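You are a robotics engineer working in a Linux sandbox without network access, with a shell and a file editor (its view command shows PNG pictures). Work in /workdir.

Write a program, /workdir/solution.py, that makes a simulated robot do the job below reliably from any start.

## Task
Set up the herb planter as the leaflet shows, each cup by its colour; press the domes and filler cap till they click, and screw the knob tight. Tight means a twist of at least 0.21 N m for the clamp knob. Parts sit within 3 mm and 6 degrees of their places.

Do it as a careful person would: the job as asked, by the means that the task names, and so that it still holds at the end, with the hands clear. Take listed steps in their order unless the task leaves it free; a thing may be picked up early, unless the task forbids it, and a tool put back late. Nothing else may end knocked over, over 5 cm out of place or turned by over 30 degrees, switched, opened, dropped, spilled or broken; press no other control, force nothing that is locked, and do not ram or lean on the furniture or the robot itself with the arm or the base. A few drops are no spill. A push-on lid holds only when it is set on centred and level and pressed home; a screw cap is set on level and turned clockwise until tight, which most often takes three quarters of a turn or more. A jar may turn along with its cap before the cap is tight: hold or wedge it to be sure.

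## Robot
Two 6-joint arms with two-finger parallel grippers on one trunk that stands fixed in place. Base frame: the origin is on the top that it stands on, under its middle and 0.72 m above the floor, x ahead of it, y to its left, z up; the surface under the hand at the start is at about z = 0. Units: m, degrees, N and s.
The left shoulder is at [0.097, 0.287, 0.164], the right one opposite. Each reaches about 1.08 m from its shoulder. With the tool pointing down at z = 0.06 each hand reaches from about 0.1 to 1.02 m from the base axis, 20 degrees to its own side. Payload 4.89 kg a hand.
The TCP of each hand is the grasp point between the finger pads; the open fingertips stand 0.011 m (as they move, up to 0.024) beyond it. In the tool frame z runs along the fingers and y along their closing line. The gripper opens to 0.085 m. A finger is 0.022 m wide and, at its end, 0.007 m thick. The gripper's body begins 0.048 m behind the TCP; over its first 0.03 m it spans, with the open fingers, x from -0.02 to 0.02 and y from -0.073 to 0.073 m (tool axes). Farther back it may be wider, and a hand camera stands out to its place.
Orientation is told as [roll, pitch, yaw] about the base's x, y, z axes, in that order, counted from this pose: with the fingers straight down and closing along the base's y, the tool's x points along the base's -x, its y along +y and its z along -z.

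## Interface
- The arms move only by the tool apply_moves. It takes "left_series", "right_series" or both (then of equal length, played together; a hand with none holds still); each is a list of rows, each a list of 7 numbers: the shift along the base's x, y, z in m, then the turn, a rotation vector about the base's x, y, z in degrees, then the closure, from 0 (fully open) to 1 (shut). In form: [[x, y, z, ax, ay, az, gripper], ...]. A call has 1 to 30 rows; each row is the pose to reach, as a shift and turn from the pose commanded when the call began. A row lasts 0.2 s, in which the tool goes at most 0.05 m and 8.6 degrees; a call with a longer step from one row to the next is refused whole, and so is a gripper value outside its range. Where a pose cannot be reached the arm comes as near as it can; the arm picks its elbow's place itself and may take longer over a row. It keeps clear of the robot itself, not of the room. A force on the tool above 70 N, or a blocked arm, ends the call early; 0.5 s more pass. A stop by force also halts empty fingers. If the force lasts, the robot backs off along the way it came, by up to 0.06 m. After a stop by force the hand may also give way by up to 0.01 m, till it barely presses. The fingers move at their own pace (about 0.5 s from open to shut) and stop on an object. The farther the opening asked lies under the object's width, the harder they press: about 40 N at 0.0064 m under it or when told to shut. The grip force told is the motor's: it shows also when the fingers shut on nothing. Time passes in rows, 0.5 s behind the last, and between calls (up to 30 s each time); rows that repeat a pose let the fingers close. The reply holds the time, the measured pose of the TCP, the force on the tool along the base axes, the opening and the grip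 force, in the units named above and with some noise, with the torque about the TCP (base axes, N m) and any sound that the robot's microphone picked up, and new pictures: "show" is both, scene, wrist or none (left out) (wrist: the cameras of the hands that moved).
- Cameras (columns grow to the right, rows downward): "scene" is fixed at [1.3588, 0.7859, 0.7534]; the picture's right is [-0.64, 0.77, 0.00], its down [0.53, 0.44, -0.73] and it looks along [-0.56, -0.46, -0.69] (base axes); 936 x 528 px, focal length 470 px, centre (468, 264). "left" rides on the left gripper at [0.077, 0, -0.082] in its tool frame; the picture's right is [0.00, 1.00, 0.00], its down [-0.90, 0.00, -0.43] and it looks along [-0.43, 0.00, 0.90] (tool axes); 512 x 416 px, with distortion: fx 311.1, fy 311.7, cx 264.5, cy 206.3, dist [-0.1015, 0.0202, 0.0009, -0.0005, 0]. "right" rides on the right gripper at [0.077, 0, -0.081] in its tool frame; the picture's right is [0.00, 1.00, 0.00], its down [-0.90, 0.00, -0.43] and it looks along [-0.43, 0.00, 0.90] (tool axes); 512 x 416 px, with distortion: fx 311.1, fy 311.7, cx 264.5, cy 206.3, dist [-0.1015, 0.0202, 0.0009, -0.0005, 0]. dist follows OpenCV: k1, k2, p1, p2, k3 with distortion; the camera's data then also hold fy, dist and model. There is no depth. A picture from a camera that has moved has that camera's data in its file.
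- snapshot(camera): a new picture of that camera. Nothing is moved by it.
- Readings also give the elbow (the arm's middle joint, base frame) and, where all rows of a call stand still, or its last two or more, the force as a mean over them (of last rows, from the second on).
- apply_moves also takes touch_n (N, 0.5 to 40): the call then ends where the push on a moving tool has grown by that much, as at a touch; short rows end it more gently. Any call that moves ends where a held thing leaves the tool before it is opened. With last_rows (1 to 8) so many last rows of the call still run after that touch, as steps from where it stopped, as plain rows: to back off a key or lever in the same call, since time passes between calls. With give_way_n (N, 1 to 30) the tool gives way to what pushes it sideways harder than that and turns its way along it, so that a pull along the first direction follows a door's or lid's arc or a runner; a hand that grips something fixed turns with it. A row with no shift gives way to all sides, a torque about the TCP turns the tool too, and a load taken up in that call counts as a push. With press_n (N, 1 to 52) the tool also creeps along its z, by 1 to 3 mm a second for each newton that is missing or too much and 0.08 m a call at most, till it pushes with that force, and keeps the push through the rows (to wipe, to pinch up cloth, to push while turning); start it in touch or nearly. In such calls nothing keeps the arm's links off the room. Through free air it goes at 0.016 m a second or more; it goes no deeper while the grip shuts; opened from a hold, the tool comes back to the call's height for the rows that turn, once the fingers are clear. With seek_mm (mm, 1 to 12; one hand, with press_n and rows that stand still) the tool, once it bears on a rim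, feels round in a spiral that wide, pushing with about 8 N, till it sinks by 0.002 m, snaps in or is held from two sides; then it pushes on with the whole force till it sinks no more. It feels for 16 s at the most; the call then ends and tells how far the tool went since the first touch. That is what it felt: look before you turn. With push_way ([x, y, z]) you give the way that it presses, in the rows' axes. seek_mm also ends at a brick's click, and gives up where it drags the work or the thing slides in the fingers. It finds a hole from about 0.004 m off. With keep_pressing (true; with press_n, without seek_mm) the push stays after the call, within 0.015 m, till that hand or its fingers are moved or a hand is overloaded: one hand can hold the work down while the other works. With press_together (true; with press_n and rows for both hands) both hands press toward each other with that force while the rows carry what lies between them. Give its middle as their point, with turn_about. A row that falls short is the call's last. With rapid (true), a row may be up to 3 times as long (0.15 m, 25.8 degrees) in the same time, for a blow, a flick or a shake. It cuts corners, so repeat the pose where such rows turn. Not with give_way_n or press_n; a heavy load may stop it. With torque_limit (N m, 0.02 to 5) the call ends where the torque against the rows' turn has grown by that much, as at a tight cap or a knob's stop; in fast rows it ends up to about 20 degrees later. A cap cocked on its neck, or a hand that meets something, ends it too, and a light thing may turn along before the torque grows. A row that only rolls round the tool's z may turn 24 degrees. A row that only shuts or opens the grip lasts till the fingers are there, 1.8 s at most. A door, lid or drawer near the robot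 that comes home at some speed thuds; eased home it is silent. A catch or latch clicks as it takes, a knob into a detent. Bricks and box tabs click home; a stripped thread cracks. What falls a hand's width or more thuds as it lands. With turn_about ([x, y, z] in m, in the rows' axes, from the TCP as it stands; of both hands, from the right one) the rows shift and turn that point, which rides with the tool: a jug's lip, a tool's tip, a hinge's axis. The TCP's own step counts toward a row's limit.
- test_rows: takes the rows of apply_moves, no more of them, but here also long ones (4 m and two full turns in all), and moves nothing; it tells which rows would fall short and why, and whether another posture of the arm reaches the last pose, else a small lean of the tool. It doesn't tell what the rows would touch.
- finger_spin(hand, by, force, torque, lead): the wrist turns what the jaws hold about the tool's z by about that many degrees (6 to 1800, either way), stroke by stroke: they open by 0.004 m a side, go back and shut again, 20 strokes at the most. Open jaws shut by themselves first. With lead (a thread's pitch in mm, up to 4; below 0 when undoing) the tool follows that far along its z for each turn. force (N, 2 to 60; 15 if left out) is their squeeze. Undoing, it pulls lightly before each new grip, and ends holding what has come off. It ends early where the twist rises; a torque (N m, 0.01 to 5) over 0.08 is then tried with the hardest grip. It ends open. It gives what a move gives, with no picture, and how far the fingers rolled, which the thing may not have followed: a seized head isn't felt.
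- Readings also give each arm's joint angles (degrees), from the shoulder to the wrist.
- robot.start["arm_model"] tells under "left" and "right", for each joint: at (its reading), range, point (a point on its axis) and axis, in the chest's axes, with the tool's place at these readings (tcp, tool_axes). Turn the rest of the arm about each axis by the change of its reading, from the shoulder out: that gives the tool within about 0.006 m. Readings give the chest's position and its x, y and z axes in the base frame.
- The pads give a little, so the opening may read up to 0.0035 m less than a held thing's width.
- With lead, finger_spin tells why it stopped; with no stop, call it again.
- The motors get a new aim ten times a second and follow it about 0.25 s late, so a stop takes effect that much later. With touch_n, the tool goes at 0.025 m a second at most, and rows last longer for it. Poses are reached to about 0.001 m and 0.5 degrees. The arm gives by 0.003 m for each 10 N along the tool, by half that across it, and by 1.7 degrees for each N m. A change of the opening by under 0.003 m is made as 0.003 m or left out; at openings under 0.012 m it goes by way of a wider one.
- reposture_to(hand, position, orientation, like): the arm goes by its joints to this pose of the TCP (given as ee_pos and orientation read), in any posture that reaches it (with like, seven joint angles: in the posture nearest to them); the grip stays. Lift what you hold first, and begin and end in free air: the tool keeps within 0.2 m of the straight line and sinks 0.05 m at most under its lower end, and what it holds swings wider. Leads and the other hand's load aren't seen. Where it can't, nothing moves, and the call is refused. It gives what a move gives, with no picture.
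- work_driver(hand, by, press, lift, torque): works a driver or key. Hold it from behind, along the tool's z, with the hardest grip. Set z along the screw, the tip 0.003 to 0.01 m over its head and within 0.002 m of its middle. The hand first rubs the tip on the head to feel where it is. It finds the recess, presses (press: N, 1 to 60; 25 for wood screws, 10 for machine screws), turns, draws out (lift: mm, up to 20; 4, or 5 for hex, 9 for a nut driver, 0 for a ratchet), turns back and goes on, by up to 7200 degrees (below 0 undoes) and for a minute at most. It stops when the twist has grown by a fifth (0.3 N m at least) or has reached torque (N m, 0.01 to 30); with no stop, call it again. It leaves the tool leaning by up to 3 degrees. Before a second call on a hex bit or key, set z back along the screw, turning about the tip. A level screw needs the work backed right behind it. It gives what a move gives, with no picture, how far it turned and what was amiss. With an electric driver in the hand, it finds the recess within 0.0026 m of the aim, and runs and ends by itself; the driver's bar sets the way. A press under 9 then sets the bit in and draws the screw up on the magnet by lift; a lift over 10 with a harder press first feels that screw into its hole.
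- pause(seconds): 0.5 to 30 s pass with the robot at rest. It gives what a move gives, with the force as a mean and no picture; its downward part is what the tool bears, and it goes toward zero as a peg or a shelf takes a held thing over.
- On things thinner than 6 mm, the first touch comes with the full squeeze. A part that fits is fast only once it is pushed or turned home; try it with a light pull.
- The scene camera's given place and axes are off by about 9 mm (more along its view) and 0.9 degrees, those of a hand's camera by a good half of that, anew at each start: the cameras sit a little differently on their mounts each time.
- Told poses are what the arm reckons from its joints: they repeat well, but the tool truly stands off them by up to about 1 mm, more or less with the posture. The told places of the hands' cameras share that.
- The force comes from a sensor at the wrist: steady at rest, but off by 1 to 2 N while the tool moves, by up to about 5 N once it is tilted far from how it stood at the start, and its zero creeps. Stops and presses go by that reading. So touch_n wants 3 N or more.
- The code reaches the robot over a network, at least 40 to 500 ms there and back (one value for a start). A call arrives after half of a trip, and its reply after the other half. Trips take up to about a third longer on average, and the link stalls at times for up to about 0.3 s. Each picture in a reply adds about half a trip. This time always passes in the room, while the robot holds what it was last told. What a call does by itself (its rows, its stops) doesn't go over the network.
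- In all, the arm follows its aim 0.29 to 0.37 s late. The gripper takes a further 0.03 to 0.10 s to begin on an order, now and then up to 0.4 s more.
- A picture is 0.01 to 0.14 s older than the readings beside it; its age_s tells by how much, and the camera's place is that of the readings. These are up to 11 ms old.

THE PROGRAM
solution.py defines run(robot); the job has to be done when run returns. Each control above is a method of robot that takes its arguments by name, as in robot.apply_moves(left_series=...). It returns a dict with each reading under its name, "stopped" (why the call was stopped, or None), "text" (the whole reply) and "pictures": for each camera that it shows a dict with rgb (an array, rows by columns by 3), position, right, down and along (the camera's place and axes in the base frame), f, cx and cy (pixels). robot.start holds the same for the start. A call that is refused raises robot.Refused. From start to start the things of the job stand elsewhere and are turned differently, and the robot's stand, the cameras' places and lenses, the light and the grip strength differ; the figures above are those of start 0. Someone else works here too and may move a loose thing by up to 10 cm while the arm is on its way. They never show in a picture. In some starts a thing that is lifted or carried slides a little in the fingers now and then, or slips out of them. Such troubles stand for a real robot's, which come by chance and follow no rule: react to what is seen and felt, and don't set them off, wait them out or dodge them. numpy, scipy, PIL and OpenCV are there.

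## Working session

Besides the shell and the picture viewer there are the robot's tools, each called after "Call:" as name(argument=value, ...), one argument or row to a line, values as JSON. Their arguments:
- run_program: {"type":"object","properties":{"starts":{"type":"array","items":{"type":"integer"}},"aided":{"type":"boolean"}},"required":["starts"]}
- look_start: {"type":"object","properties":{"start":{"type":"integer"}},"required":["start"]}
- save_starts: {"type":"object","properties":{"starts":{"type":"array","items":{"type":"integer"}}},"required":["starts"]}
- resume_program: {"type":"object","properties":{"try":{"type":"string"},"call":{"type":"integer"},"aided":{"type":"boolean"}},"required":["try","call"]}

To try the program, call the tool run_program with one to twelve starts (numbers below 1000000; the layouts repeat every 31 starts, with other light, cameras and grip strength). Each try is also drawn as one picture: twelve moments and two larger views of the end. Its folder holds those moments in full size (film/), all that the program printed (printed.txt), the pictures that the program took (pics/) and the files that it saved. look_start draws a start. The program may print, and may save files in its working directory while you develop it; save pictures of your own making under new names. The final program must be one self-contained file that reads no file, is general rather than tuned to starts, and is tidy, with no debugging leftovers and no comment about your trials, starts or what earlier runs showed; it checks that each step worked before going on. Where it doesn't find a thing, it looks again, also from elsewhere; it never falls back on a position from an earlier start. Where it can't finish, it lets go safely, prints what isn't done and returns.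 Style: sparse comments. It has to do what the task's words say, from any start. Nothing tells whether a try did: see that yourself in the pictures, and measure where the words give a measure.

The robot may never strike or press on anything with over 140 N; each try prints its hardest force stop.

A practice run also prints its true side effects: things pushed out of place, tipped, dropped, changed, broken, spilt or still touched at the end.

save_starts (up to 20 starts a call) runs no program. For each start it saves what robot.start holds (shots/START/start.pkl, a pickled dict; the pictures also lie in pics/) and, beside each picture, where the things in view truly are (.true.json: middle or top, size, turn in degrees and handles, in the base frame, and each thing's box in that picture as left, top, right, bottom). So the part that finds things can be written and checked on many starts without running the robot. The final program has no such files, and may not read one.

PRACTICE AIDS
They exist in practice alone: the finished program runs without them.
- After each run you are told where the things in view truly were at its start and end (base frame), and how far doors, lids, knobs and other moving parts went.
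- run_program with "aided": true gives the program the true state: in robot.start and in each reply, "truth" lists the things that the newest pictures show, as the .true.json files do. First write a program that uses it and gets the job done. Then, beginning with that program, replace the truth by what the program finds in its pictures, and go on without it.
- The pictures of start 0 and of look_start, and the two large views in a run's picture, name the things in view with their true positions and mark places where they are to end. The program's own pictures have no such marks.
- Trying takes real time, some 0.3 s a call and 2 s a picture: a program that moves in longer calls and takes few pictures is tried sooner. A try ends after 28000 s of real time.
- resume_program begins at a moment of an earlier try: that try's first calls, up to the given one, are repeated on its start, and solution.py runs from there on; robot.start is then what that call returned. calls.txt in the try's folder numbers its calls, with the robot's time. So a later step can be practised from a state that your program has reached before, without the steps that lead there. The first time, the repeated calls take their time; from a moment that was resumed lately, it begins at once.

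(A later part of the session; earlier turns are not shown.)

```bash
cd /workdir && cat src/a_geo.py src/b_shape.py src/c_parts.py src/d_fit.py
```

```text
"""Assembles the herb planter: pump, deck, cups, pellets, domes, stick, cap, post, lamp, knob."""
import heapq
import itertools
import re

import cv2
import numpy as np
from scipy import ndimage
from scipy.optimize import linprog
from scipy.spatial import ConvexHull
from scipy.spatial.transform import Rotation

MM = 0.001
X, Y, Z = np.eye(3)
DOWN = np.diag([-1.0, 1.0, -1.0])

# Hue and its half-width, then the ranges of saturation and log brightness, all relative to the table's grey.
TINTS = {"blue": (-133, 20, 0.14, 9, -9, 9), "purple": (-80, 28, 0.11, 9, -9, 9), "yellow": (47, 16, 0.28, 9, -9, 9),
         "orange": (16, 10, 0.32, 9, -9, 9), "red": (0, 8, 0.2, 9, -1.3, 9), "teal": (180, 22, 0.1, 9, -9, 9),
         "lime": (120, 22, 0.17, 9, -1.1, 9), "green": (115, 36, 0.05, 0.21, -9, 9),
         "brown": (19, 10, 0.11, 0.33, -9, -0.25), "wood": (33, 13, 0.11, 0.28, -0.8, 9)}


# ---------------------------------------------------------------- geometry

def unit(v):
    v = np.asarray(v, float)
    return v / (np.linalg.norm(v) + 1e-12)


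def turn(vector):
    return Rotation.from_rotvec(vector, degrees=True).as_matrix()


def turn_of(matrix):
    return Rotation.from_matrix(matrix).as_rotvec(degrees=True)


def about_z(degrees):
    return turn([0, 0, degrees])


def angle_between(a, b):
    return np.degrees(np.arccos(np.clip(unit(a) @ unit(b), -1, 1)))


def align(a, b):
    """The shortest rotation that takes direction a to b."""
    axis = np.cross(a, b)
    if np.linalg.norm(axis) < 1e-9:
        axis = np.cross(a, [0.36, 0.48, 0.8])
    return turn(unit(axis) * angle_between(a, b))


def heading(v):
    return np.degrees(np.arctan2(v[1], v[0]))


def wrap(degrees, period=360):
    return (degrees + period / 2) % period - period / 2


def spread(a, b):
    return np.linalg.norm((np.asarray(a) - b)[..., :2], axis=-1)


class Pose:
    def __init__(self, p=(0, 0, 0), R=np.eye(3)):
        self.p, self.R = np.array(p, float), np.array(R, float)

    def __matmul__(self, other):
        return Pose(self.R @ other.p + self.p, self.R @ other.R)

    def __call__(self, points):
        return np.asarray(points, float) @ self.R.T + self.p

    def local(self, points):
        return (np.asarray(points, float) - self.p) @ self.R

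    def shifted(self, d):
        return Pose(self.p + d, self.R)

    def nudged(self, step):
        return self @ Pose(step[:3], Rotation.from_rotvec(step[3:]).as_matrix())

    def toward(self, other, t):
        return Pose(self.p + t * (other.p - self.p), turn(t * turn_of(other.R @ self.R.T)) @ self.R)

    @property
    def inv(self):
        return Pose(-self.R.T @ self.p, self.R.T)

    @property
    def axis(self):
        return self.R[:, 2]

    @property
    def yaw(self):
        return heading(self.R[:, 0])

    @property
    def tilt(self):
        return angle_between(self.axis, Z)


class View:
    """A picture with its camera; `mount` corrects the camera's told pose, `grey` is the table's colour."""

    def __init__(self, picture, mount=None, grey=None):
        u, _, vt = np.linalg.svd(np.array([picture["right"], picture["down"], picture["along"]], float).T)
        self.told = Pose(picture["position"], u @ vt)
        self.pose, self.grey, self.tints = self.told @ (mount or Pose()), grey, {}
        self.focal = np.array([picture["f"], picture.get("fy", picture["f"])], float)
        self.centre = np.array([picture["cx"], picture["cy"]], float)
        self.dist = np.array(picture.get("dist", np.zeros(5)), float)
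        self.rgb = np.ascontiguousarray(np.asarray(picture["rgb"], np.uint8)[..., :3])
        self.smooth = cv2.GaussianBlur(self.rgb.astype(np.float32), (0, 0), 0.6)
        self.clear = np.pad(np.ones(np.array(self.rgb.shape[:2]) - 4, np.uint8), 2)

    def cover(self, mask, margin):
        self.clear[cv2.dilate(mask.astype(np.uint8), np.ones((2 * margin + 1,) * 2)) > 0] = 0

    def tint(self, name):
        """How well each pixel has the named colour, from 0 to 255."""
        if not self.tints:
            self.tints = tints(self.smooth, self.grey)
        return self.tints[name]

    def excess(self, name, inside, outside):
        """How much more of a colour some pixels have than others, from -1 to 1; glass is cooler or brighter."""
        def more(tint):
            return sample(self.tint(tint), inside) / 255 - sample(self.tint(tint), outside) / 255

        return np.clip(10 * np.maximum(more("cool"), more("light")), -1, 1) if name == "glass" else more(name)

    def shows(self, points):
        return (sample(self.clear, self.project(points)) > 0) & (self.pose.local(points)[..., 2] > 0.03)

    def pixels(self, local):
        depth = np.maximum(local[..., 2], 1e-3)
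        x, y = local[..., 0] / depth, local[..., 1] / depth
        k1, k2, p1, p2, k3 = self.dist
        r = np.minimum(x * x + y * y, 3.0)
        gain = 1 + r * (k1 + r * (k2 + r * k3))
        uv = np.stack([x * gain + 2 * p1 * x * y + p2 * (r + 2 * x * x),
                       y * gain + p1 * (r + 2 * y * y) + 2 * p2 * x * y], -1)
        return np.clip(uv * self.focal + self.centre, -3000, 3000)

    def project(self, points):
        return self.pixels(self.pose.local(points))

    def rays(self, uv):
        uv = np.asarray(uv, float)
        matrix = np.diag([*self.focal, 1.0])
        matrix[:2, 2] = self.centre
        flat = cv2.undistortPointsIter(uv.reshape(-1, 1, 2), matrix, self.dist, None, None, (3, 20, 1e-7))
        flat = flat.reshape(-1, 2)
        return (np.c_[flat, np.ones(len(flat))] @ self.pose.R.T).reshape(uv.shape[:-1] + (3,))


def sample(image, uv):
    flat = np.asarray(uv, np.float32).reshape(-1, 2)
    n = len(flat)
    grid = np.zeros((n // 1024 + 1, 1024, 2), np.float32)
    grid.reshape(-1, 2)[:n] = flat
    out = cv2.remap(image, grid, None, cv2.INTER_LINEAR, borderValue=0)
    return out.reshape((-1,) + image.shape[2:])[:n].reshape(np.shape(uv)[:-1] + image.shape[2:])


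def band(values, low, high, soft):
    return np.clip(np.minimum(values - low, high - values) / soft + 0.5, 0, 1)


def tints(rgb, grey):
    r, g, b = np.moveaxis((rgb + 4) / np.float32(grey), -1, 0)
    total = r + g + b
    x, y = (r - (g + b) / 2) / total, 0.866 * (g - b) / total
    hue, strength, light = np.degrees(np.arctan2(y, x)), np.hypot(x, y), np.log(total / 3)
    maps = {name: band(np.abs(wrap(hue - middle)), -99, half, 0.6 * half) * band(strength, low, high, 0.3 * low + 0.02)
            * band(light, dim, bright, 0.25) for name, (middle, half, low, high, dim, bright) in TINTS.items()}
    maps["table"] = band(strength, -1, 0.035, 0.02) * band(light, -0.55, 0.35, 0.2)
    maps["black"] = band(strength, -1, 0.12, 0.05) * band(light, -9, -0.5, 0.3)
    maps["white"] = band(strength, -1, 0.09, 0.04) * band(light, 0.3, 9, 0.2)
    maps["metal"] = band(strength, -1, 0.14, 0.05) * band(x, 0.02, 1, 0.02) * band(light, -0.3, 9, 0.3)
    maps["glass"] = band(strength, -1, 0.09, 0.04) * band(y, -0.03, 0.032, 0.015) * np.maximum(
        band(x - 0.03 * light, -1, -0.02, 0.02) * band(light, -0.15, 9, 0.2), 0.8 * band(light, 0.25, 9, 0.25))
    maps["cool"], maps["light"] = np.clip((0.24 - x) / 0.4, 0, 1), np.clip(light / 4 + 0.6, 0, 1)
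    maps["brown"] *= band(light + 0.07 * (hue - 21), -9, -0.3, 0.3)
    return {name: np.uint8(255 * m) for name, m in maps.items()}


# ---------------------------------------------------------------- shapes (mm)

def rectangle(x0, x1, y0, y1, z):
    return np.array([[x0, y0, z], [x1, y0, z], [x1, y1, z], [x0, y1, z]], float) * MM


def circle(radius, z, x=0.0, y=0.0, n=36):
    a = np.arange(n) * 2 * np.pi / n
    return np.c_[x + radius * np.cos(a), y + radius * np.sin(a), np.full(n, z)] * MM


def box(x0, x1, y0, y1, z0, z1):
    return [rectangle(x0, x1, y0, y1, z0), rectangle(x0, x1, y0, y1, z1)]


def rounded(x0, x1, y0, y1, z0, z1, r):
    rings = []
    for z, out in ((z0, 0.02), (z0 + 0.3 * r, 0.7), (z0 + r, 1), (z1 - r, 1), (z1 - 0.3 * r, 0.7), (z1, 0.02)):
        a = np.radians(np.add.outer([180, 270, 0, 90], [0, 45, 90]).ravel())
        centres = np.repeat(rectangle(x0 + r, x1 - r, y0 + r, y1 - r, z), 3, 0)
        rings.append(centres + np.c_[np.cos(a), np.sin(a), 0 * a] * r * out * MM)
    return rings


def square(half, z0, z1, x=0.0, y=0.0):
    return box(x - half, x + half, y - half, y + half, z0, z1)


def lathe(*profile, x=0.0, y=0.0):
    return [circle(radius, z, x, y) for radius, z in profile]


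class Shape:
    """Convex solids, each a stack of rings, with points along their edges (at `most` so many on one edge).

    marks: outlines on upward faces, or seen through a clear shape; holes: lower and upper rings of through holes;
    mouth: the half-widths and height of an opening through which the inside is seen."""

    def __init__(self, solids, marks=(), step=3.0, most=999, holes=(), mouth=None, clear=False):
        self.solids, self.mouth, self.clear, self.planes, edges = solids, mouth, clear, [], []
        for rings in solids:
            walls = []
            for low, high in zip(rings, rings[1:]):
                n = np.cross(np.roll(low, -1, 0) - low, high - low)
                walls.append(n / np.linalg.norm(n, axis=1, keepdims=True))
                edges += zip(low, high, walls[-1], np.roll(walls[-1], 1, 0))
            faces = [np.tile(-Z, (len(rings[0]), 1))] + walls + [np.tile(Z, (len(rings[0]), 1))]
            for ring, below, above in zip(rings, faces, faces[1:]):
                edges += zip(ring, np.roll(ring, -1, 0), below, above)
            bevels = [unit(a + b) for _, _, a, b in edges[-12:]] if len(rings[0]) == 4 else []
            normals = np.vstack(walls + bevels + [-Z, Z])
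            self.planes.append((normals, (np.vstack(rings) @ normals.T).max(0)))
        solid_edges = len(edges)
        for ring, normal in [(ring, Z) for ring in marks] + [(ring, 0 * Z) for hole in holes for ring in hole]:
            edges += [(a, b, normal, normal) for a, b in zip(ring, np.roll(ring, -1, 0))]
        start, end, first, second = map(np.array, zip(*edges))
        counts = self.counts(np.minimum(np.linalg.norm(end - start, axis=1) / (step * MM), most))
        owner = np.repeat(np.arange(len(edges)), counts)
        along = np.concatenate([(np.arange(c) + 0.5) / c for c in counts])
        self.tangents = (end - start)[owner]
        self.points = start[owner] + self.tangents * along[:, None]
        self.tangents /= np.linalg.norm(self.tangents, axis=1, keepdims=True)
        self.first, self.second = first[owner], second[owner]
        self.holes, self.rims = holes and Shape(holes), np.flatnonzero(~self.first.any(1))
        self.sharp = (np.sum(self.first * self.second, 1) < 0.5) | (owner >= solid_edges)
        self.outward = (self.first + self.second)[owner < solid_edges]
        self.outward /= np.linalg.norm(self.outward, axis=1, keepdims=True)
        self.corners = np.vstack([np.vstack(rings) for rings in solids])
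        self.middle = (self.corners.min(0) + self.corners.max(0)) / 2
        self.centre = np.average([np.vstack(rings).mean(0) for rings in solids], 0,
                                 [ConvexHull(np.vstack(rings)).volume for rings in solids])
        self.outline = self.points[np.random.default_rng(0).permutation(len(self.points))[:70]]
        self.size = np.ptp(self.corners, axis=0).max()
        self.radius = np.linalg.norm(self.corners - self.middle, axis=1).max()

    @staticmethod
    def counts(lengths):
        return np.maximum(1, np.round(lengths)).astype(int)

    def distance(self, points):
        """How far points lie outside the solids (a lower bound; negative inside)."""
        return np.min([(points @ normals.T - offsets).max(-1) for normals, offsets in self.planes], 0)

    def probes(self, depth, count=110):
        """Points a little inside and a little outside the edges."""
        edge = self.points[:len(self.outward)]
        inside, outside = edge - depth * self.outward, edge + 1.6 * depth * self.outward
        outside = outside[self.distance(outside) > 0.5 * depth]
        return [p[np.random.default_rng(0).permutation(len(p))[:count]] for p in (inside, outside)]

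    def crossings(self, points, eye):
        """Whether the line of sight meets the shape before, and behind, each point."""
        d = eye - points
        d /= np.linalg.norm(d, axis=1, keepdims=True)
        before, behind = np.zeros((2, len(points)), bool)
        for normals, offsets in self.planes:
            rate = d @ normals.T
            rate[np.abs(rate) < 1e-9] = 1e-9
            t = (offsets - 0.25 * MM - points @ normals.T) / rate
            enter, leave = np.where(rate < 0, t, -9).max(1), np.where(rate > 0, t, 9).min(1)
            before |= leave > np.maximum(enter, 0)
            behind |= leave > enter
        return before, behind

    def visible(self, eye):
        """Indices of the edge points seen from eye, and which of them lie on the outline."""
        d = eye - self.points
        a, b = np.sum(d * self.first, 1) > 0, np.sum(d * self.second, 1) > 0
        index = np.flatnonzero((a ^ b) | (a & b & self.sharp))
        hidden, backed = self.crossings(self.points[index], eye)
        if self.mouth is not None:
            limit, points = np.array(self.mouth) * MM, self.points[index]
            through = points + d[index] * ((limit[2] - points[:, 2]) / d[index, 2])[:, None]
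            hidden &= ~((np.abs(points) < limit).all(1) & (np.abs(through) < limit)[:, :2].all(1))
        index, outline = index[~hidden], ((a ^ b)[index] & ~backed)[~hidden]
        through = self.rims
        if self.holes:
            rims = self.points[through]
            across = 1.96 * (self.holes.middle[2] - rims[:, 2]) / d[through, 2]
            through = through[self.holes.distance(rims + d[through] * across[:, None]) < 0]
        elif self.clear:
            through = np.arange(len(self.outward), len(self.points))
            through = through[np.sum(d[through] * np.cross(self.tangents[through], Z), 1) * d[through, 2] < 0]
        return np.r_[index, through], np.r_[outline, through < 0]

    def silhouette(self, view, pose, scale=1.0, origin=(0, 0), size=None):
        mask = np.zeros(size or view.clear.shape, np.uint8)
        for rings in self.solids:
            uv = (view.project(pose(np.vstack(rings))) - origin) * scale
            cv2.fillConvexPoly(mask, cv2.convexHull(np.round(uv * 16).astype(np.int32)), 1, shift=4)
        return mask > 0


# ---------------------------------------------------------------- the kit (mm; origin under each part)

PUMP_SEAT = (-28, 18, 5)
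SOCKET, POST_HOLDER = (0, 87, 20), (88, -26.5, 8)
DECK_SEAT, DECK_THICK = 72, 5
STICK_HOLE, FILLER_HOLE = (-34, -44), (34, -38)
CUP_HOLES = {"blue": (-88, 32), "orange": (88, 32), "yellow": (88, -32), "purple": (-88, -32)}


def bracket(side):
    outline = [(11.7, 20.1), (26.1, 20.1), (26.1, -20.1), (11.7, -20.1),
               (11.7, -16.4), (22.4, -16.4), (22.4, 16.4), (11.7, 16.4)]
    return np.array([[PUMP_SEAT[0] + side * x, PUMP_SEAT[1] + y, 14.5] for x, y in outline]) * MM


def walls(thick, top):
    return [box(-130, 130, 70 - thick, 70, 0, top), box(-130, 130, -70, thick - 70, 0, top),
            box(130 - thick, 130, -70, 70, 0, top), box(-130, thick - 130, -70, 70, 0, top)]


TANK = Shape([rounded(-130, 130, -70, 70, 0.3, 82, 4.4), box(-17, 17, 69, 104, 0, 60)],
             [rectangle(-10.3, 10.3, 76.7, 97.3, 60), bracket(-1), bracket(1)], mouth=(120, 60, 78))
DECK = Shape([box(-125.2, 125.2, -65, 65, 1, DECK_THICK), box(-5.5, 5.5, -19, 30, DECK_THICK, 29)],
             holes=[[circle(radius, z, *place, n=n) for z in (-0.2, DECK_THICK - 0.2)] for radius, place, n in
                    [(4.4, STICK_HOLE, 16), (10.7, FILLER_HOLE, 24), *[(16.8, p, 36) for p in CUP_HOLES.values()]]])
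LAMP = Shape([box(-99, 99, -109.5, -63, 0.6, 18), box(-12, 12, -63, -17, 0.6, 17.6), square(17, 0.6, 17.6)],
             holes=[square(7.3, 0.6, 17.6)])
POST = Shape([square(10, 0, 170), square(7, 170, 184) + square(5.5, 184, 187)[1:],
              [circle(radius, z, n=16) for radius, z in ((3.8, 187), (3.8, 198.3), (3.1, 199.8))]],
             [rectangle(-7, 7, -7, 7, 184)], step=1.5, most=14)
PUMP = Shape([rounded(-22, 22, -16, 16, 0, 34, 3.2), lathe((5.7, 34), (5.7, 58))], [circle(3.8, 58, n=12)], 2)
CUP = Shape([lathe((13, 0), (16.5, 40.3)), lathe((22, 40.3), (22, 49.5)), lathe((17.8, 49.5), (17.8, 56.4))],
            [circle(14.1, 56.4)])
PELLET = Shape([lathe((10.2, 0), (12.8, 61.8))], [circle(3.5, 61.8, n=12)], 2)
DOME = Shape([lathe((21.5, 0), (21.5, 24.5), (19.8, 29.9), (15.6, 33.8), (10.6, 35.3))], [circle(19.4, 0)], clear=True)
STICK = Shape([lathe((2.6, 0), (4, 4), (4, 49.7)), lathe((8.7, 49.7), (8.7, 65.7), (7.7, 66.7))], step=2)
CAP = Shape([lathe((8.2, 0), (10.2, 3), (10.7, 6), (10.7, 9.4)), lathe((13.9, 9.4), (13.9, 22.7), (12.7, 23.9))],
            step=2)
KNOB = Shape([lathe((14.4, 0), (14.4, 17.7), (12.1, 20))], step=2)
TRAY = Shape([box(-135, 135, -150, 150, 0, 8), box(-125, 125, -58, -18, 8, 24), square(15, 8, 38, 33, 112)],
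             [circle(11.4, 24, x, -38, n=16) for x in (-99, -33, 33, 99)], step=5)
STAND = Shape([box(-135, 135, -150, 150, 0, 8), square(20, 8, 38, *POST_HOLDER[:2])], step=5)
LEAFLET = Shape([[rectangle(-211, 211, 0, 3, 0), rectangle(-211, 211, 140, 143, 267.5)], box(-211, 211, 3, 190, 0, 3)],
                step=7)
TANK_WALLS = Shape(walls(8, 72) + walls(3.8, 81) + [box(-130, 130, -70, 70, 0, 4), box(-17, 17, 69, 104, 0, 60),
                                                    box(-54, -2, -2, 38, 4, 14.4)], step=50)


def at(x, y, z):
    return Pose(np.array([x, y, z]) * MM)


class Kind:
    """A sort of thing.

    rests: the tilts it can lie in, the usual one first; period: its symmetry in degrees (0: round);
    grips: (point, width, bite, closing line or None for any across its axis), in mm;
    floor: the height at which it stands, if it always stands level."""

    def __init__(self, name, shape, tint, rests=(0,), period=0, count=1, grips=(), doubt=0.03, floor=None):
        self.name, self.shape, self.tint, self.period, self.count = name, shape, tint, period, count
        self.grips, self.doubt, self.body = grips, doubt, TANK_WALLS if shape is TANK else shape
        self.rests = [turn(rest if np.ndim(rest) else [0, rest, 0]) for rest in rests]
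        self.spins = [about_z(spin) for spin in range(0, 360, period or 15)]
        self.floor, self.level, self.edge_tint = floor, floor is not None, None if tint == "metal" else tint

    def lying(self, R, x, y, ground):
        """The pose in which the thing, turned by R, rests with its middle over x, y."""
        middle = R @ self.shape.middle
        return Pose([x - middle[0], y - middle[1], ground - (self.shape.corners @ R[2]).min()], R)

    def plain(self, pose):
        """The same pose with a round thing rolled so that its y is level."""
        return pose if self.period else Pose(pose.p, about_z(heading(pose.axis)) @ turn([0, pose.tilt, 0]))

    def nearest_rest(self, pose):
        """The number of the resting attitude that is nearest to a pose, and that attitude."""
        R = self.plain(pose).R
        ups = [(k, R @ spin @ rest[2]) for k, rest in enumerate(self.rests) for spin in self.spins]
        k, up = max(ups, key=lambda u: u[1][2])
        return k, align(up, Z) @ R


KINDS = {kind.name: kind for kind in [
    Kind("leaflet", LEAFLET, "white", period=360, floor=0), Kind("tank", TANK, "green", period=360, floor=0),
    Kind("tray", TRAY, "wood", period=360, floor=0), Kind("stand", STAND, "wood", period=360, floor=0),
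    Kind("deck", DECK, "white", period=360, grips=[((0, 0, 18), 12, 10, X)]),
    Kind("lamp", LAMP, "black", period=360, grips=[((0, -47, 9.5), 24, 6, X)]),
    Kind("post", POST, "metal", (0, 90), 90, grips=[((0, 0, 148), 20, 12, X), ((0, 0, 148), 20, 12, Y)]),
    *[Kind(colour, CUP, colour, (0, 77.5, 180), grips=[((0, 0, 46), 44, 4, None), ((0, 0, 28), 56.4, 6, Z)])
      for colour in CUP_HOLES],
    Kind("stick", STICK, "red", (84, 0, 180), grips=[((0, 0, 58), 17.4, 6, None), ((0, 0, 30), 8, 3, None)], doubt=0),
    Kind("cap", CAP, "teal", (0, 90, 180), grips=[((0, 0, 17.5), 27.8, 6, None), ((0, 0, 12), 24, 6, Z)]),
    Kind("knob", KNOB, "lime", (0, 90, 180), grips=[((0, 0, 11), 28.8, 7, None), ((0, 0, 10), 20, 6, Z)], doubt=0.1),
    Kind("pump", PUMP, "black", (0, 90, (90, 0, 0)), 180, grips=[((0, 0, 24), 44, 9, X), ((0, 0, 24), 32, 9, Y)]),
    Kind("pellet", PELLET, "brown", (0, 87.6, 180), count=4, grips=[((0, 0, 56), 25.2, 5, None)], doubt=0.06),
    Kind("dome", DOME, "glass", (0, 90, 180), count=4, grips=[((0, 0, 15), 42.8, 10, None)], doubt=0.12)]}
SEATED_DECK = Kind("deck", DECK, "white", period=360, floor=(DECK_SEAT + 1) * MM)


# ---------------------------------------------------------------- fitting shapes to pictures

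def match_edges(view, shape, pose, reach, tint=None, blockers=(), focus=None):
    """Looks across each seen edge of the shape for the picture's edge, up to `reach` pixels off."""
    eye = view.pose.p
    index, outline = shape.visible(pose.local(eye))
    points = pose(shape.points[index])
    uv = view.project(points)
    keep = view.shows(points)
    if focus is not None:
        keep &= np.linalg.norm(points - focus, axis=1) < 0.03
    for other, place in blockers:
        keep &= ~other.crossings(place.local(points), place.local(eye))[0]
    index, outline, points, uv = index[keep], outline[keep], points[keep], uv[keep]
    if not len(index):
        return None
    along = view.project(points + shape.tangents[index] @ pose.R.T * MM) - uv
    normal = along[:, ::-1] * [1, -1] / (np.linalg.norm(along, axis=1, keepdims=True) + 1e-9)
    outward = view.project(points + (shape.first + shape.second)[index] @ pose.R.T * MM) - uv
    normal *= np.where(np.sum(normal * outward, 1) < 0, -1, 1)[:, None]
    steps = np.arange(-reach - 2.5, reach + 2.6, 0.5)
    line = uv[:, None] + steps[None, :, None] * normal[:, None]
    side = normal[:, None, ::-1] * [0.8, -0.8]
    colour = sum(sample(view.smooth, line + k * side) for k in (-1, 0, 1)) / 3
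    level = ndimage.uniform_filter1d(colour.mean(2), 15, axis=1)[:, 4:-4]
    strength = np.linalg.norm(colour[:, 6:-2] - colour[:, 2:-6], axis=2) / (level + 40)
    left, mid, right = strength[:, :-2], strength[:, 1:-1], strength[:, 2:]
    worth = mid / (mid + 0.25) * ((mid >= left) & (mid > right) & (mid > 0.05))
    worth *= sample(view.clear, line[:, 5:-5])
    if tint is not None:
        drop = np.maximum(view.excess(tint, line[:, :-10], line[:, 10:]), 0)
        worth *= np.where(outline[:, None], 0.3 + 1.2 * drop, 0.7)
    offsets = steps[5:-5]
    best = np.argmax(worth * np.exp(-(offsets / reach) ** 2), 1)
    pick = np.arange(len(best)), best
    fine = 0.25 * (left - right)[pick] / np.minimum((left - 2 * mid + right)[pick], -1e-6)
    target = uv + normal * (offsets[best] + np.clip(fine, -0.25, 0.25))[:, None]
    return index, target, normal, worth[pick]


def edge_misses(view, shape, pose, match):
    index, target, normal, _ = match
    return np.sum((view.project(pose(shape.points[index])) - target) * normal, 1)


def solve(misses, weights, slack, pull, scale):
    """Robust Gauss-Newton step; `slack` is each unknown's prior spread about `pull`."""
    base = misses(np.zeros(len(slack)))
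    jacobian = np.stack([(misses(d) - base) / 1e-5 for d in np.eye(len(slack)) * 1e-5], 1)
    prior, x = np.diag(1 / slack ** 2), np.zeros(len(slack))
    for _ in range(5):
        w = weights / (1 + ((base + jacobian @ x) / scale) ** 2) ** 2 / scale ** 2 * 0.1
        x = np.linalg.solve(jacobian.T @ (jacobian * w[:, None]) + prior, prior @ pull - jacobian.T @ (w * base))
    return x


def fit(views, shape, start, slack, reaches=(9, 6, 4, 3, 2, 2), tint=None, blockers=(), axes=np.eye(3), pivot=None,
        focus=None):
    """Refines a pose; slack gives the play in mm and degrees along and about `axes`; only edges near `focus` count.

    Returns the pose and the share of the shape's edges that the pictures confirm."""
    pivot = start(shape.middle) if pivot is None else pivot
    frame = Pose(pivot, axes)
    slack = np.r_[np.array(slack[:3]) * MM, np.radians(slack[3:])] + 1e-7
    inner, x, matches = frame.inv @ start, np.zeros(6), []

    def placed(step):
        return frame.nudged(step) @ inner

    for reach in reaches:
        matches = [(v, match_edges(v, shape, placed(x), reach, tint, blockers, focus)) for v in views]
        matches = [(v, m) for v, m in matches if m]
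        if not matches:
            return start, 0.0

        def misses(d):
            pose = placed(x + d)
            return np.concatenate([edge_misses(v, shape, pose, m) for v, m in matches])

        x = x + solve(misses, np.concatenate([m[3] for _, m in matches]), slack, -x, 0.45 * reach)
    found = np.concatenate([m[3] for _, m in matches])
    good = np.exp(-misses(np.zeros(6)) ** 2 / 1.5) * np.minimum(1, found / 0.2)
    return placed(x), good.sum() / (len(good) + 10)
```

```bash
cd /workdir && cat src/e_arm.py src/f_see.py devrun.py build.sh
```

```text
# ---------------------------------------------------------------- arm and gripper

FULL_OPENING = 0.0853
CAMERA = Pose([0.0772, -0.0008, -0.0818], np.array([[0, 1, 0], [-0.9027, 0, -0.4302], [-0.4302, 0, 0.9027]]).T)


def fingertip(width):
    """How far the fingertips stand beyond the TCP."""
    return np.interp(width, [0.02, 0.034, 0.047, 0.06, 0.072, 0.085], [24, 23.1, 21.5, 19, 15.8, 11.2]) * MM


def fingers(width):
    """What the hand's own camera sees of the gripper."""
    half, tip, solids = width / 2 / MM, fingertip(width) / MM - 1.5, [box(-16, 16, -38, 38, -70, -52)]
    for x, inner, outer, back, front in ((11, 0, 7, 38, 0), (9, 0, 13, 45, 8), (14, 0, 22, 50, 33),
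                                         (16, 0, 32, 75, 46)):
        for low, high in ((half + inner, half + outer), (-half - outer, -half - inner)):
            solids.append(box(-x, x, low, high, tip - back, tip - front))
    return Shape(solids, step=100)


def beads(a, b, radius, count):
    return [(*p, radius) for p in np.linspace(a, b, count)]


def gripper_balls(width):
    half, tip, balls = width / 2 / MM, fingertip(width) / MM, []
    for s in (-1, 1):
        for x in (-7.5, 0, 7.5):
            balls += beads((x, s * (half + 3.5), tip - 3.8), (x, s * (half + 3.5), tip - 31), 3.8, 5)
        balls += beads((0, s * (half + 5), tip - 15), (0, s * (half + 5), tip - 35), 7.5, 3)
        for x in (-9, 9):
            balls += beads((x, s * (half + 8), tip - 46), (x, s * (half + 23), tip - 50), 11, 2)
            balls += beads((x, s * (half / 2 + 38), tip - 70), (x, s * 45, -88), 14, 2)
    balls += beads((0, 0, -86), (0, 0, -150), 39, 3) + [(77, 0, -93, 30), (50, 0, -108, 24)]
    return np.array(balls) * MM


class Kinematics:
    """Closed-form model of one arm; the right arm is the left one mirrored."""

    def __init__(self, start, side):
        model = start["arm_model"][side]
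        points = np.array(model["point"] + [model["tcp"]])[[0, 1, 3, 4, 5, 6, 7]]
        self.sign = 1 if side == "left" else -1
        self.base = points[0] + start["chest position"] if "chest position" in start else points[0] + 0.164 * Z
        self.limits = np.array(model["range"])[[0, 1, 3, 4, 5, 6]] + [[2, -2]]
        self.limits[2, 0] = 12
        self.shoulder, self.upper, self.fore, self.wrist, self.side, self.palm = 0.138, 0.425, 0.392, 0.1, 0.134, 0.242

    def plane(self, swing):
        zero = np.zeros_like(swing)
        return (np.stack([np.cos(swing), np.sin(swing), zero], -1),
                np.stack([-np.sin(swing), np.cos(swing), zero], -1) * self.sign)

    def forward(self, joints):
        """Tool places and axes, and balls that cover the links, for rows of joint angles."""
        q = np.radians(np.atleast_2d(joints))
        ahead, left = self.plane(-self.sign * q[:, 0])

        def leaning(angle):
            return np.sin(angle)[:, None] * ahead + np.cos(angle)[:, None] * Z

        pitch = q[:, 1] + q[:, 2] - q[:, 3] + np.pi / 2
        elbow = self.base + self.upper * leaning(q[:, 1])
        wrist = elbow + self.fore * leaning(q[:, 1] + q[:, 2])
        link, second = leaning(pitch), wrist - self.side * left
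        z = np.sin(q[:, 4:5]) * leaning(pitch + np.pi / 2) - np.cos(q[:, 4:5]) * left
        spin = self.sign * q[:, 5:6]
        x = -np.cos(spin) * link + np.sin(spin) * np.cross(z, link)
        third = second + self.wrist * link
        parts = [(self.base - 0.158 * left, self.base - 0.11 * left, 0.057, 2),
                 (self.base - self.shoulder * left, elbow - self.shoulder * left, 0.05, 15),
                 (elbow - 0.15 * left, elbow - 0.02 * left, 0.06, 4), (elbow, wrist, 0.043, 11),
                 (wrist + 0.025 * left, second, 0.05, 5), (second - 0.03 * link, third, 0.05, 4),
                 (third - 0.03 * z, third + 0.02 * z, 0.05, 2), (third + 0.05 * z, third + 0.08 * z, 0.044, 2)]
        centres = np.concatenate([np.linspace(a, b, n, axis=1) for a, b, _, n in parts], 1)
        radii = np.concatenate([np.full(n, r) for _, _, r, n in parts])
        return third + self.palm * z, np.stack([x, np.cross(z, x), z], -1), centres, radii

    def inverse(self, p, R):
        """Joint angles for rows of tool places and axes; NaN where they are out of reach."""
        p, R = np.reshape(p, (-1, 3)), np.reshape(R, (-1, 3, 3))
        z = R[:, :, 2]
        third = p - self.palm * z - self.base
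        with np.errstate(invalid="ignore"):
            swing = np.arctan2(third[:, 1], third[:, 0]) + self.sign * np.arcsin(self.side / spread(third, 0))
            ahead, left = self.plane(swing)
            link = np.cross(z, left) * self.sign
            link /= np.linalg.norm(link, axis=1, keepdims=True)
            wrist = third - self.wrist * link
            out, up = np.sum(wrist * ahead, 1), wrist[:, 2]
            bend = np.arccos((out ** 2 + up ** 2 - self.upper ** 2 - self.fore ** 2) / (2 * self.upper * self.fore))
            lift = np.arctan2(out, up) - np.arctan2(self.fore * np.sin(bend), self.upper + self.fore * np.cos(bend))
            pitch = np.arctan2(np.sum(link * ahead, 1), link[:, 2])
            spin = np.arctan2(np.sum(R[:, :, 0] * np.cross(z, link), 1), -np.sum(R[:, :, 0] * link, 1))
            q = np.degrees(np.stack([-self.sign * swing, lift, bend, lift + bend - pitch + np.pi / 2,
                                     np.arccos(-np.sum(z * left, 1)), self.sign * spin], 1))
        q[:, 3] = (q[:, 3] + 76) % 360 - 76
        good = ((q >= self.limits[:, 0]) & (q <= self.limits[:, 1])).all(1) & (np.abs(q[:, 4] - 90) < 70)
        q[~good] = np.nan
        return q


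class Hand:
    def __init__(self, robot, side):
        self.robot, self.side, self.reading, self.closure = robot, side, robot.start, 0.0
        self.sounds = []
        self.arm = Kinematics(robot.start, side)

    def read(self, name):
        return np.array(self.reading[f"{self.side}_{name}"], float)

    @property
    def pose(self):
        return Pose(self.read("ee_pos"),
                    Rotation.from_euler("xyz", self.read("orientation"), degrees=True).as_matrix() @ DOWN)

    @property
    def joints(self):
        return self.read("joint angles")[[0, 1, 3, 4, 5, 6]]

    @property
    def width(self):
        return float(self.read("gripper_width"))

    @property
    def aperture(self):
        return (1 - self.closure) * FULL_OPENING

    @property
    def said(self):
        """The lines of the last reply that aren't readings."""
        return " ".join(line for line in self.reading["text"].splitlines()
                        if not line.startswith(("left", "right", "chest", "time_s")))

    @property
    def clicked(self):
        """Whether a click has been heard since `sounds` was cleared, and no pop after it."""
        return next((sound != "pop" for sound in self.sounds[::-1] if sound in ("snap", "click", "pop")), False)

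    def holds(self, width):
        return self.width > 0.55 * width and self.read("gripper_force") > 1

    def call(self, control, **options):
        self.reading = getattr(self.robot, control)(**options)
        self.sounds += re.findall(r"\w+", " ".join(re.findall(r"heard:(.*)", self.reading["text"])))
        return self.reading

    def follow(self, poses, **options):
        """Plays a list of closely spaced poses; returns why it was stopped, if it was."""
        origin, poses = self.pose, list(poses)
        while poses:
            rows = []
            while poses and len(rows) < 30:
                last = poses.pop(0)
                rows.append([*map(float, last.p - origin.p), *map(float, turn_of(last.R @ origin.R.T)), self.closure])
                if np.linalg.norm(rows[-1][3:6]) > 165:
                    break
            if self.call("apply_moves", **{f"{self.side}_series": rows}, show="none", **options)["stopped"]:
                return self.reading["stopped"]
            origin = last
        return None

    def aim_at(self, width):
        """Sets the opening that the fingers take with the next move."""
        self.closure = float(np.clip(1 - width / FULL_OPENING, 0, 1))

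    def open_to(self, width):
        self.aim_at(width)
        self.call("apply_moves", **{f"{self.side}_series": [[0.0] * 6 + [self.closure]]}, show="none")


def between(a, b, step=0.04):
    count = max(np.linalg.norm(b.p - a.p) / step, np.linalg.norm(turn_of(b.R @ a.R.T)) / 8, 1)
    return [a.toward(b, t) for t in np.linspace(0, 1, int(np.ceil(count)) + 1)[1:]]


# ---------------------------------------------------------------- camera calibration

def landmarks(view, sift):
    grey = cv2.cvtColor(view.rgb.astype(np.uint8), cv2.COLOR_RGB2GRAY)
    keys, codes = sift.detectAndCompute(grey, cv2.erode((view.clear * 255).astype(np.uint8), np.ones((13, 13))))
    if len(keys) < 2:
        return None
    return view.rays([k.pt for k in keys]) @ view.pose.R, codes


def calibrate(views):
    """The camera's true seat on the hand: the one under which rays to the same landmark meet."""
    sift = cv2.SIFT_create(700, 3, 0.012, 10, 1.6, True)
    seen = [(v.told, *m) for v in views for m in [landmarks(v, sift)] if m]
    pairs = [(i, j, seen[i][1][m.queryIdx], seen[j][1][m.trainIdx])
             for i in range(len(seen)) for j in range(i) if 0.03 < spread(seen[i][0].p, seen[j][0].p) < 0.5
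             for m, n in cv2.BFMatcher().knnMatch(seen[i][2], seen[j][2], k=2) if m.distance < 0.72 * n.distance]
    first, second, ray_a, ray_b = map(np.array, zip(*pairs))

    def misses(x):
        cameras = [told.nudged(x) for told, _, _ in seen]
        p, R = np.array([c.p for c in cameras]), np.array([c.R for c in cameras])
        a, b = np.einsum("nij,nj->ni", R[first], ray_a), np.einsum("nij,nj->ni", R[second], ray_b)
        across_a, across_b = np.cross(p[first] - p[second], a), np.cross(p[first] - p[second], b)
        return views[0].focal[0] * np.sum(across_a * b, 1) / np.sqrt(np.sum(across_a ** 2 + across_b ** 2, 1))

    x, slack = np.zeros(6), np.r_[[6 * MM] * 3, np.radians([0.7] * 3)]
    for scale in (6, 4, 2.5, 1.5, 1, 0.7, 0.5):
        x = x + solve(lambda d: misses(x + d), np.ones(len(first)), slack, -x, scale)
    return Pose().nudged(x)


def table_grey(views):
    pixels = np.vstack([v.smooth[v.clear > 0][::23] for v in views]) + 4
    features = np.c_[np.log(pixels[:, [0, 2]] / pixels[:, 1:2]), np.log(pixels[:, 1])]
    mode = np.array([-0.04, -0.03, 4.7])
    for width in (0.15, 0.1, 0.07, 0.05, 0.04, 0.04):
        weights = np.exp(-0.5 * np.sum(((features - mode) / [width, width, 6 * width]) ** 2, 1))
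        mode = weights @ features / weights.sum()
    return np.exp([mode[0], 0, mode[1]] + mode[2])


import os, pickle, sys, time, traceback
np.set_printoptions(precision=1, suppress=True, linewidth=200)
JOB, LOG = None, open("log.txt", "a")
class Counted:
    def __init__(self, robot, n=0): self._r, self.n, self.t, self.last = robot, n, 0, None
    def __getattr__(self, name):
        f = getattr(self._r, name)
        if name in ("start", "Refused") or not callable(f): return f
        def g(**k):
            r = f(**k); self.n += 1; self.t = r.get("time_s", self.t)
            if name == "snapshot": self.last = r["pictures"][k["camera"]]
            if name == "snapshot" and JOB:
                os.makedirs("looks", exist_ok=True)
                pickle.dump(dict(pic=self.last, ee=JOB.hand.pose.p, R=JOB.hand.pose.R, w=JOB.hand.width, state=state(JOB)), open(f"looks/{self.n:03d}.pkl", "wb"))
            heard = [l for l in r.get("text", "").splitlines() if l.startswith("heard")]
            if heard: note(*heard)
            return r
        return g
def note(*a):
    print(f"{JOB.robot.n} {JOB.robot.t:.0f}s" if JOB else "", *a, flush=True, file=LOG)
def pr(p): return p and (p.p, p.R)
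def state(j):
    return dict(n=j.robot.n, mount=pr(j.mount), grey=j.grey, edges=j.world.edges, leaf=pr(j.leaflet_place), closure=j.hand.closure,
                things=[(t.name, t.pose.p, t.pose.R, t.score, t.home) for t in j.world.things], held=j.held and (j.world.things.index(j.held[0]), pr(j.held[1])))
def restore(j, s):
    j.mount, j.grey, j.world.edges, j.leaflet_place, j.hand.closure = Pose(*s["mount"]), s["grey"], s["edges"], s["leaf"] and Pose(*s["leaf"]), s["closure"]
    j.world.things = []
    for n, p, R, sc, home in s["things"]:
        t = Thing(SEATED_DECK if n == "deck" and home else KINDS[n], Pose(p, turn(turn_of(R))), sc); t.home = home; j.world.things.append(t)
real_run, real_init, real_do, real_survey = run, Job.__init__, Job.do, Job.survey
RESUME = None
ONLY = [1, 15, 16, 17, 18]
def run(robot):
    global RESUME
    if robot.start.get("time_s", 0) > 1:
        RESUME = pickle.load(open(open("/workdir/resume.txt").read().strip(), "rb"))
        robot.start.setdefault("arm_model", pickle.load(open("/workdir/arm_model.pkl", "rb")))
    def init(self, r):
        global JOB
        real_init(self, r); JOB = self
    def do(self, seat):
        k = SEATS.index(seat)
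        if RESUME and k < RESUME["k"] or ONLY and k not in ONLY: return True
        pickle.dump(dict(state(self), k=k), open(f"state{k}.pkl", "wb")); note("==== STEP", k, seat.part, f"cpu {time.process_time():.0f}")
        return real_do(self, seat)
    Job.__init__, Job.do = init, do
    if RESUME: Job.survey = lambda self: restore(self, RESUME)
    try:
        real_run(Counted(robot, RESUME["n"] if RESUME else 0))
    except Exception:
        traceback.print_exc(file=LOG); print("CRASH")
    note("END", f"cpu {time.process_time():.0f}")
#!/bin/bash
cd /workdir; cat src/*.py "$@" > solution.py
```

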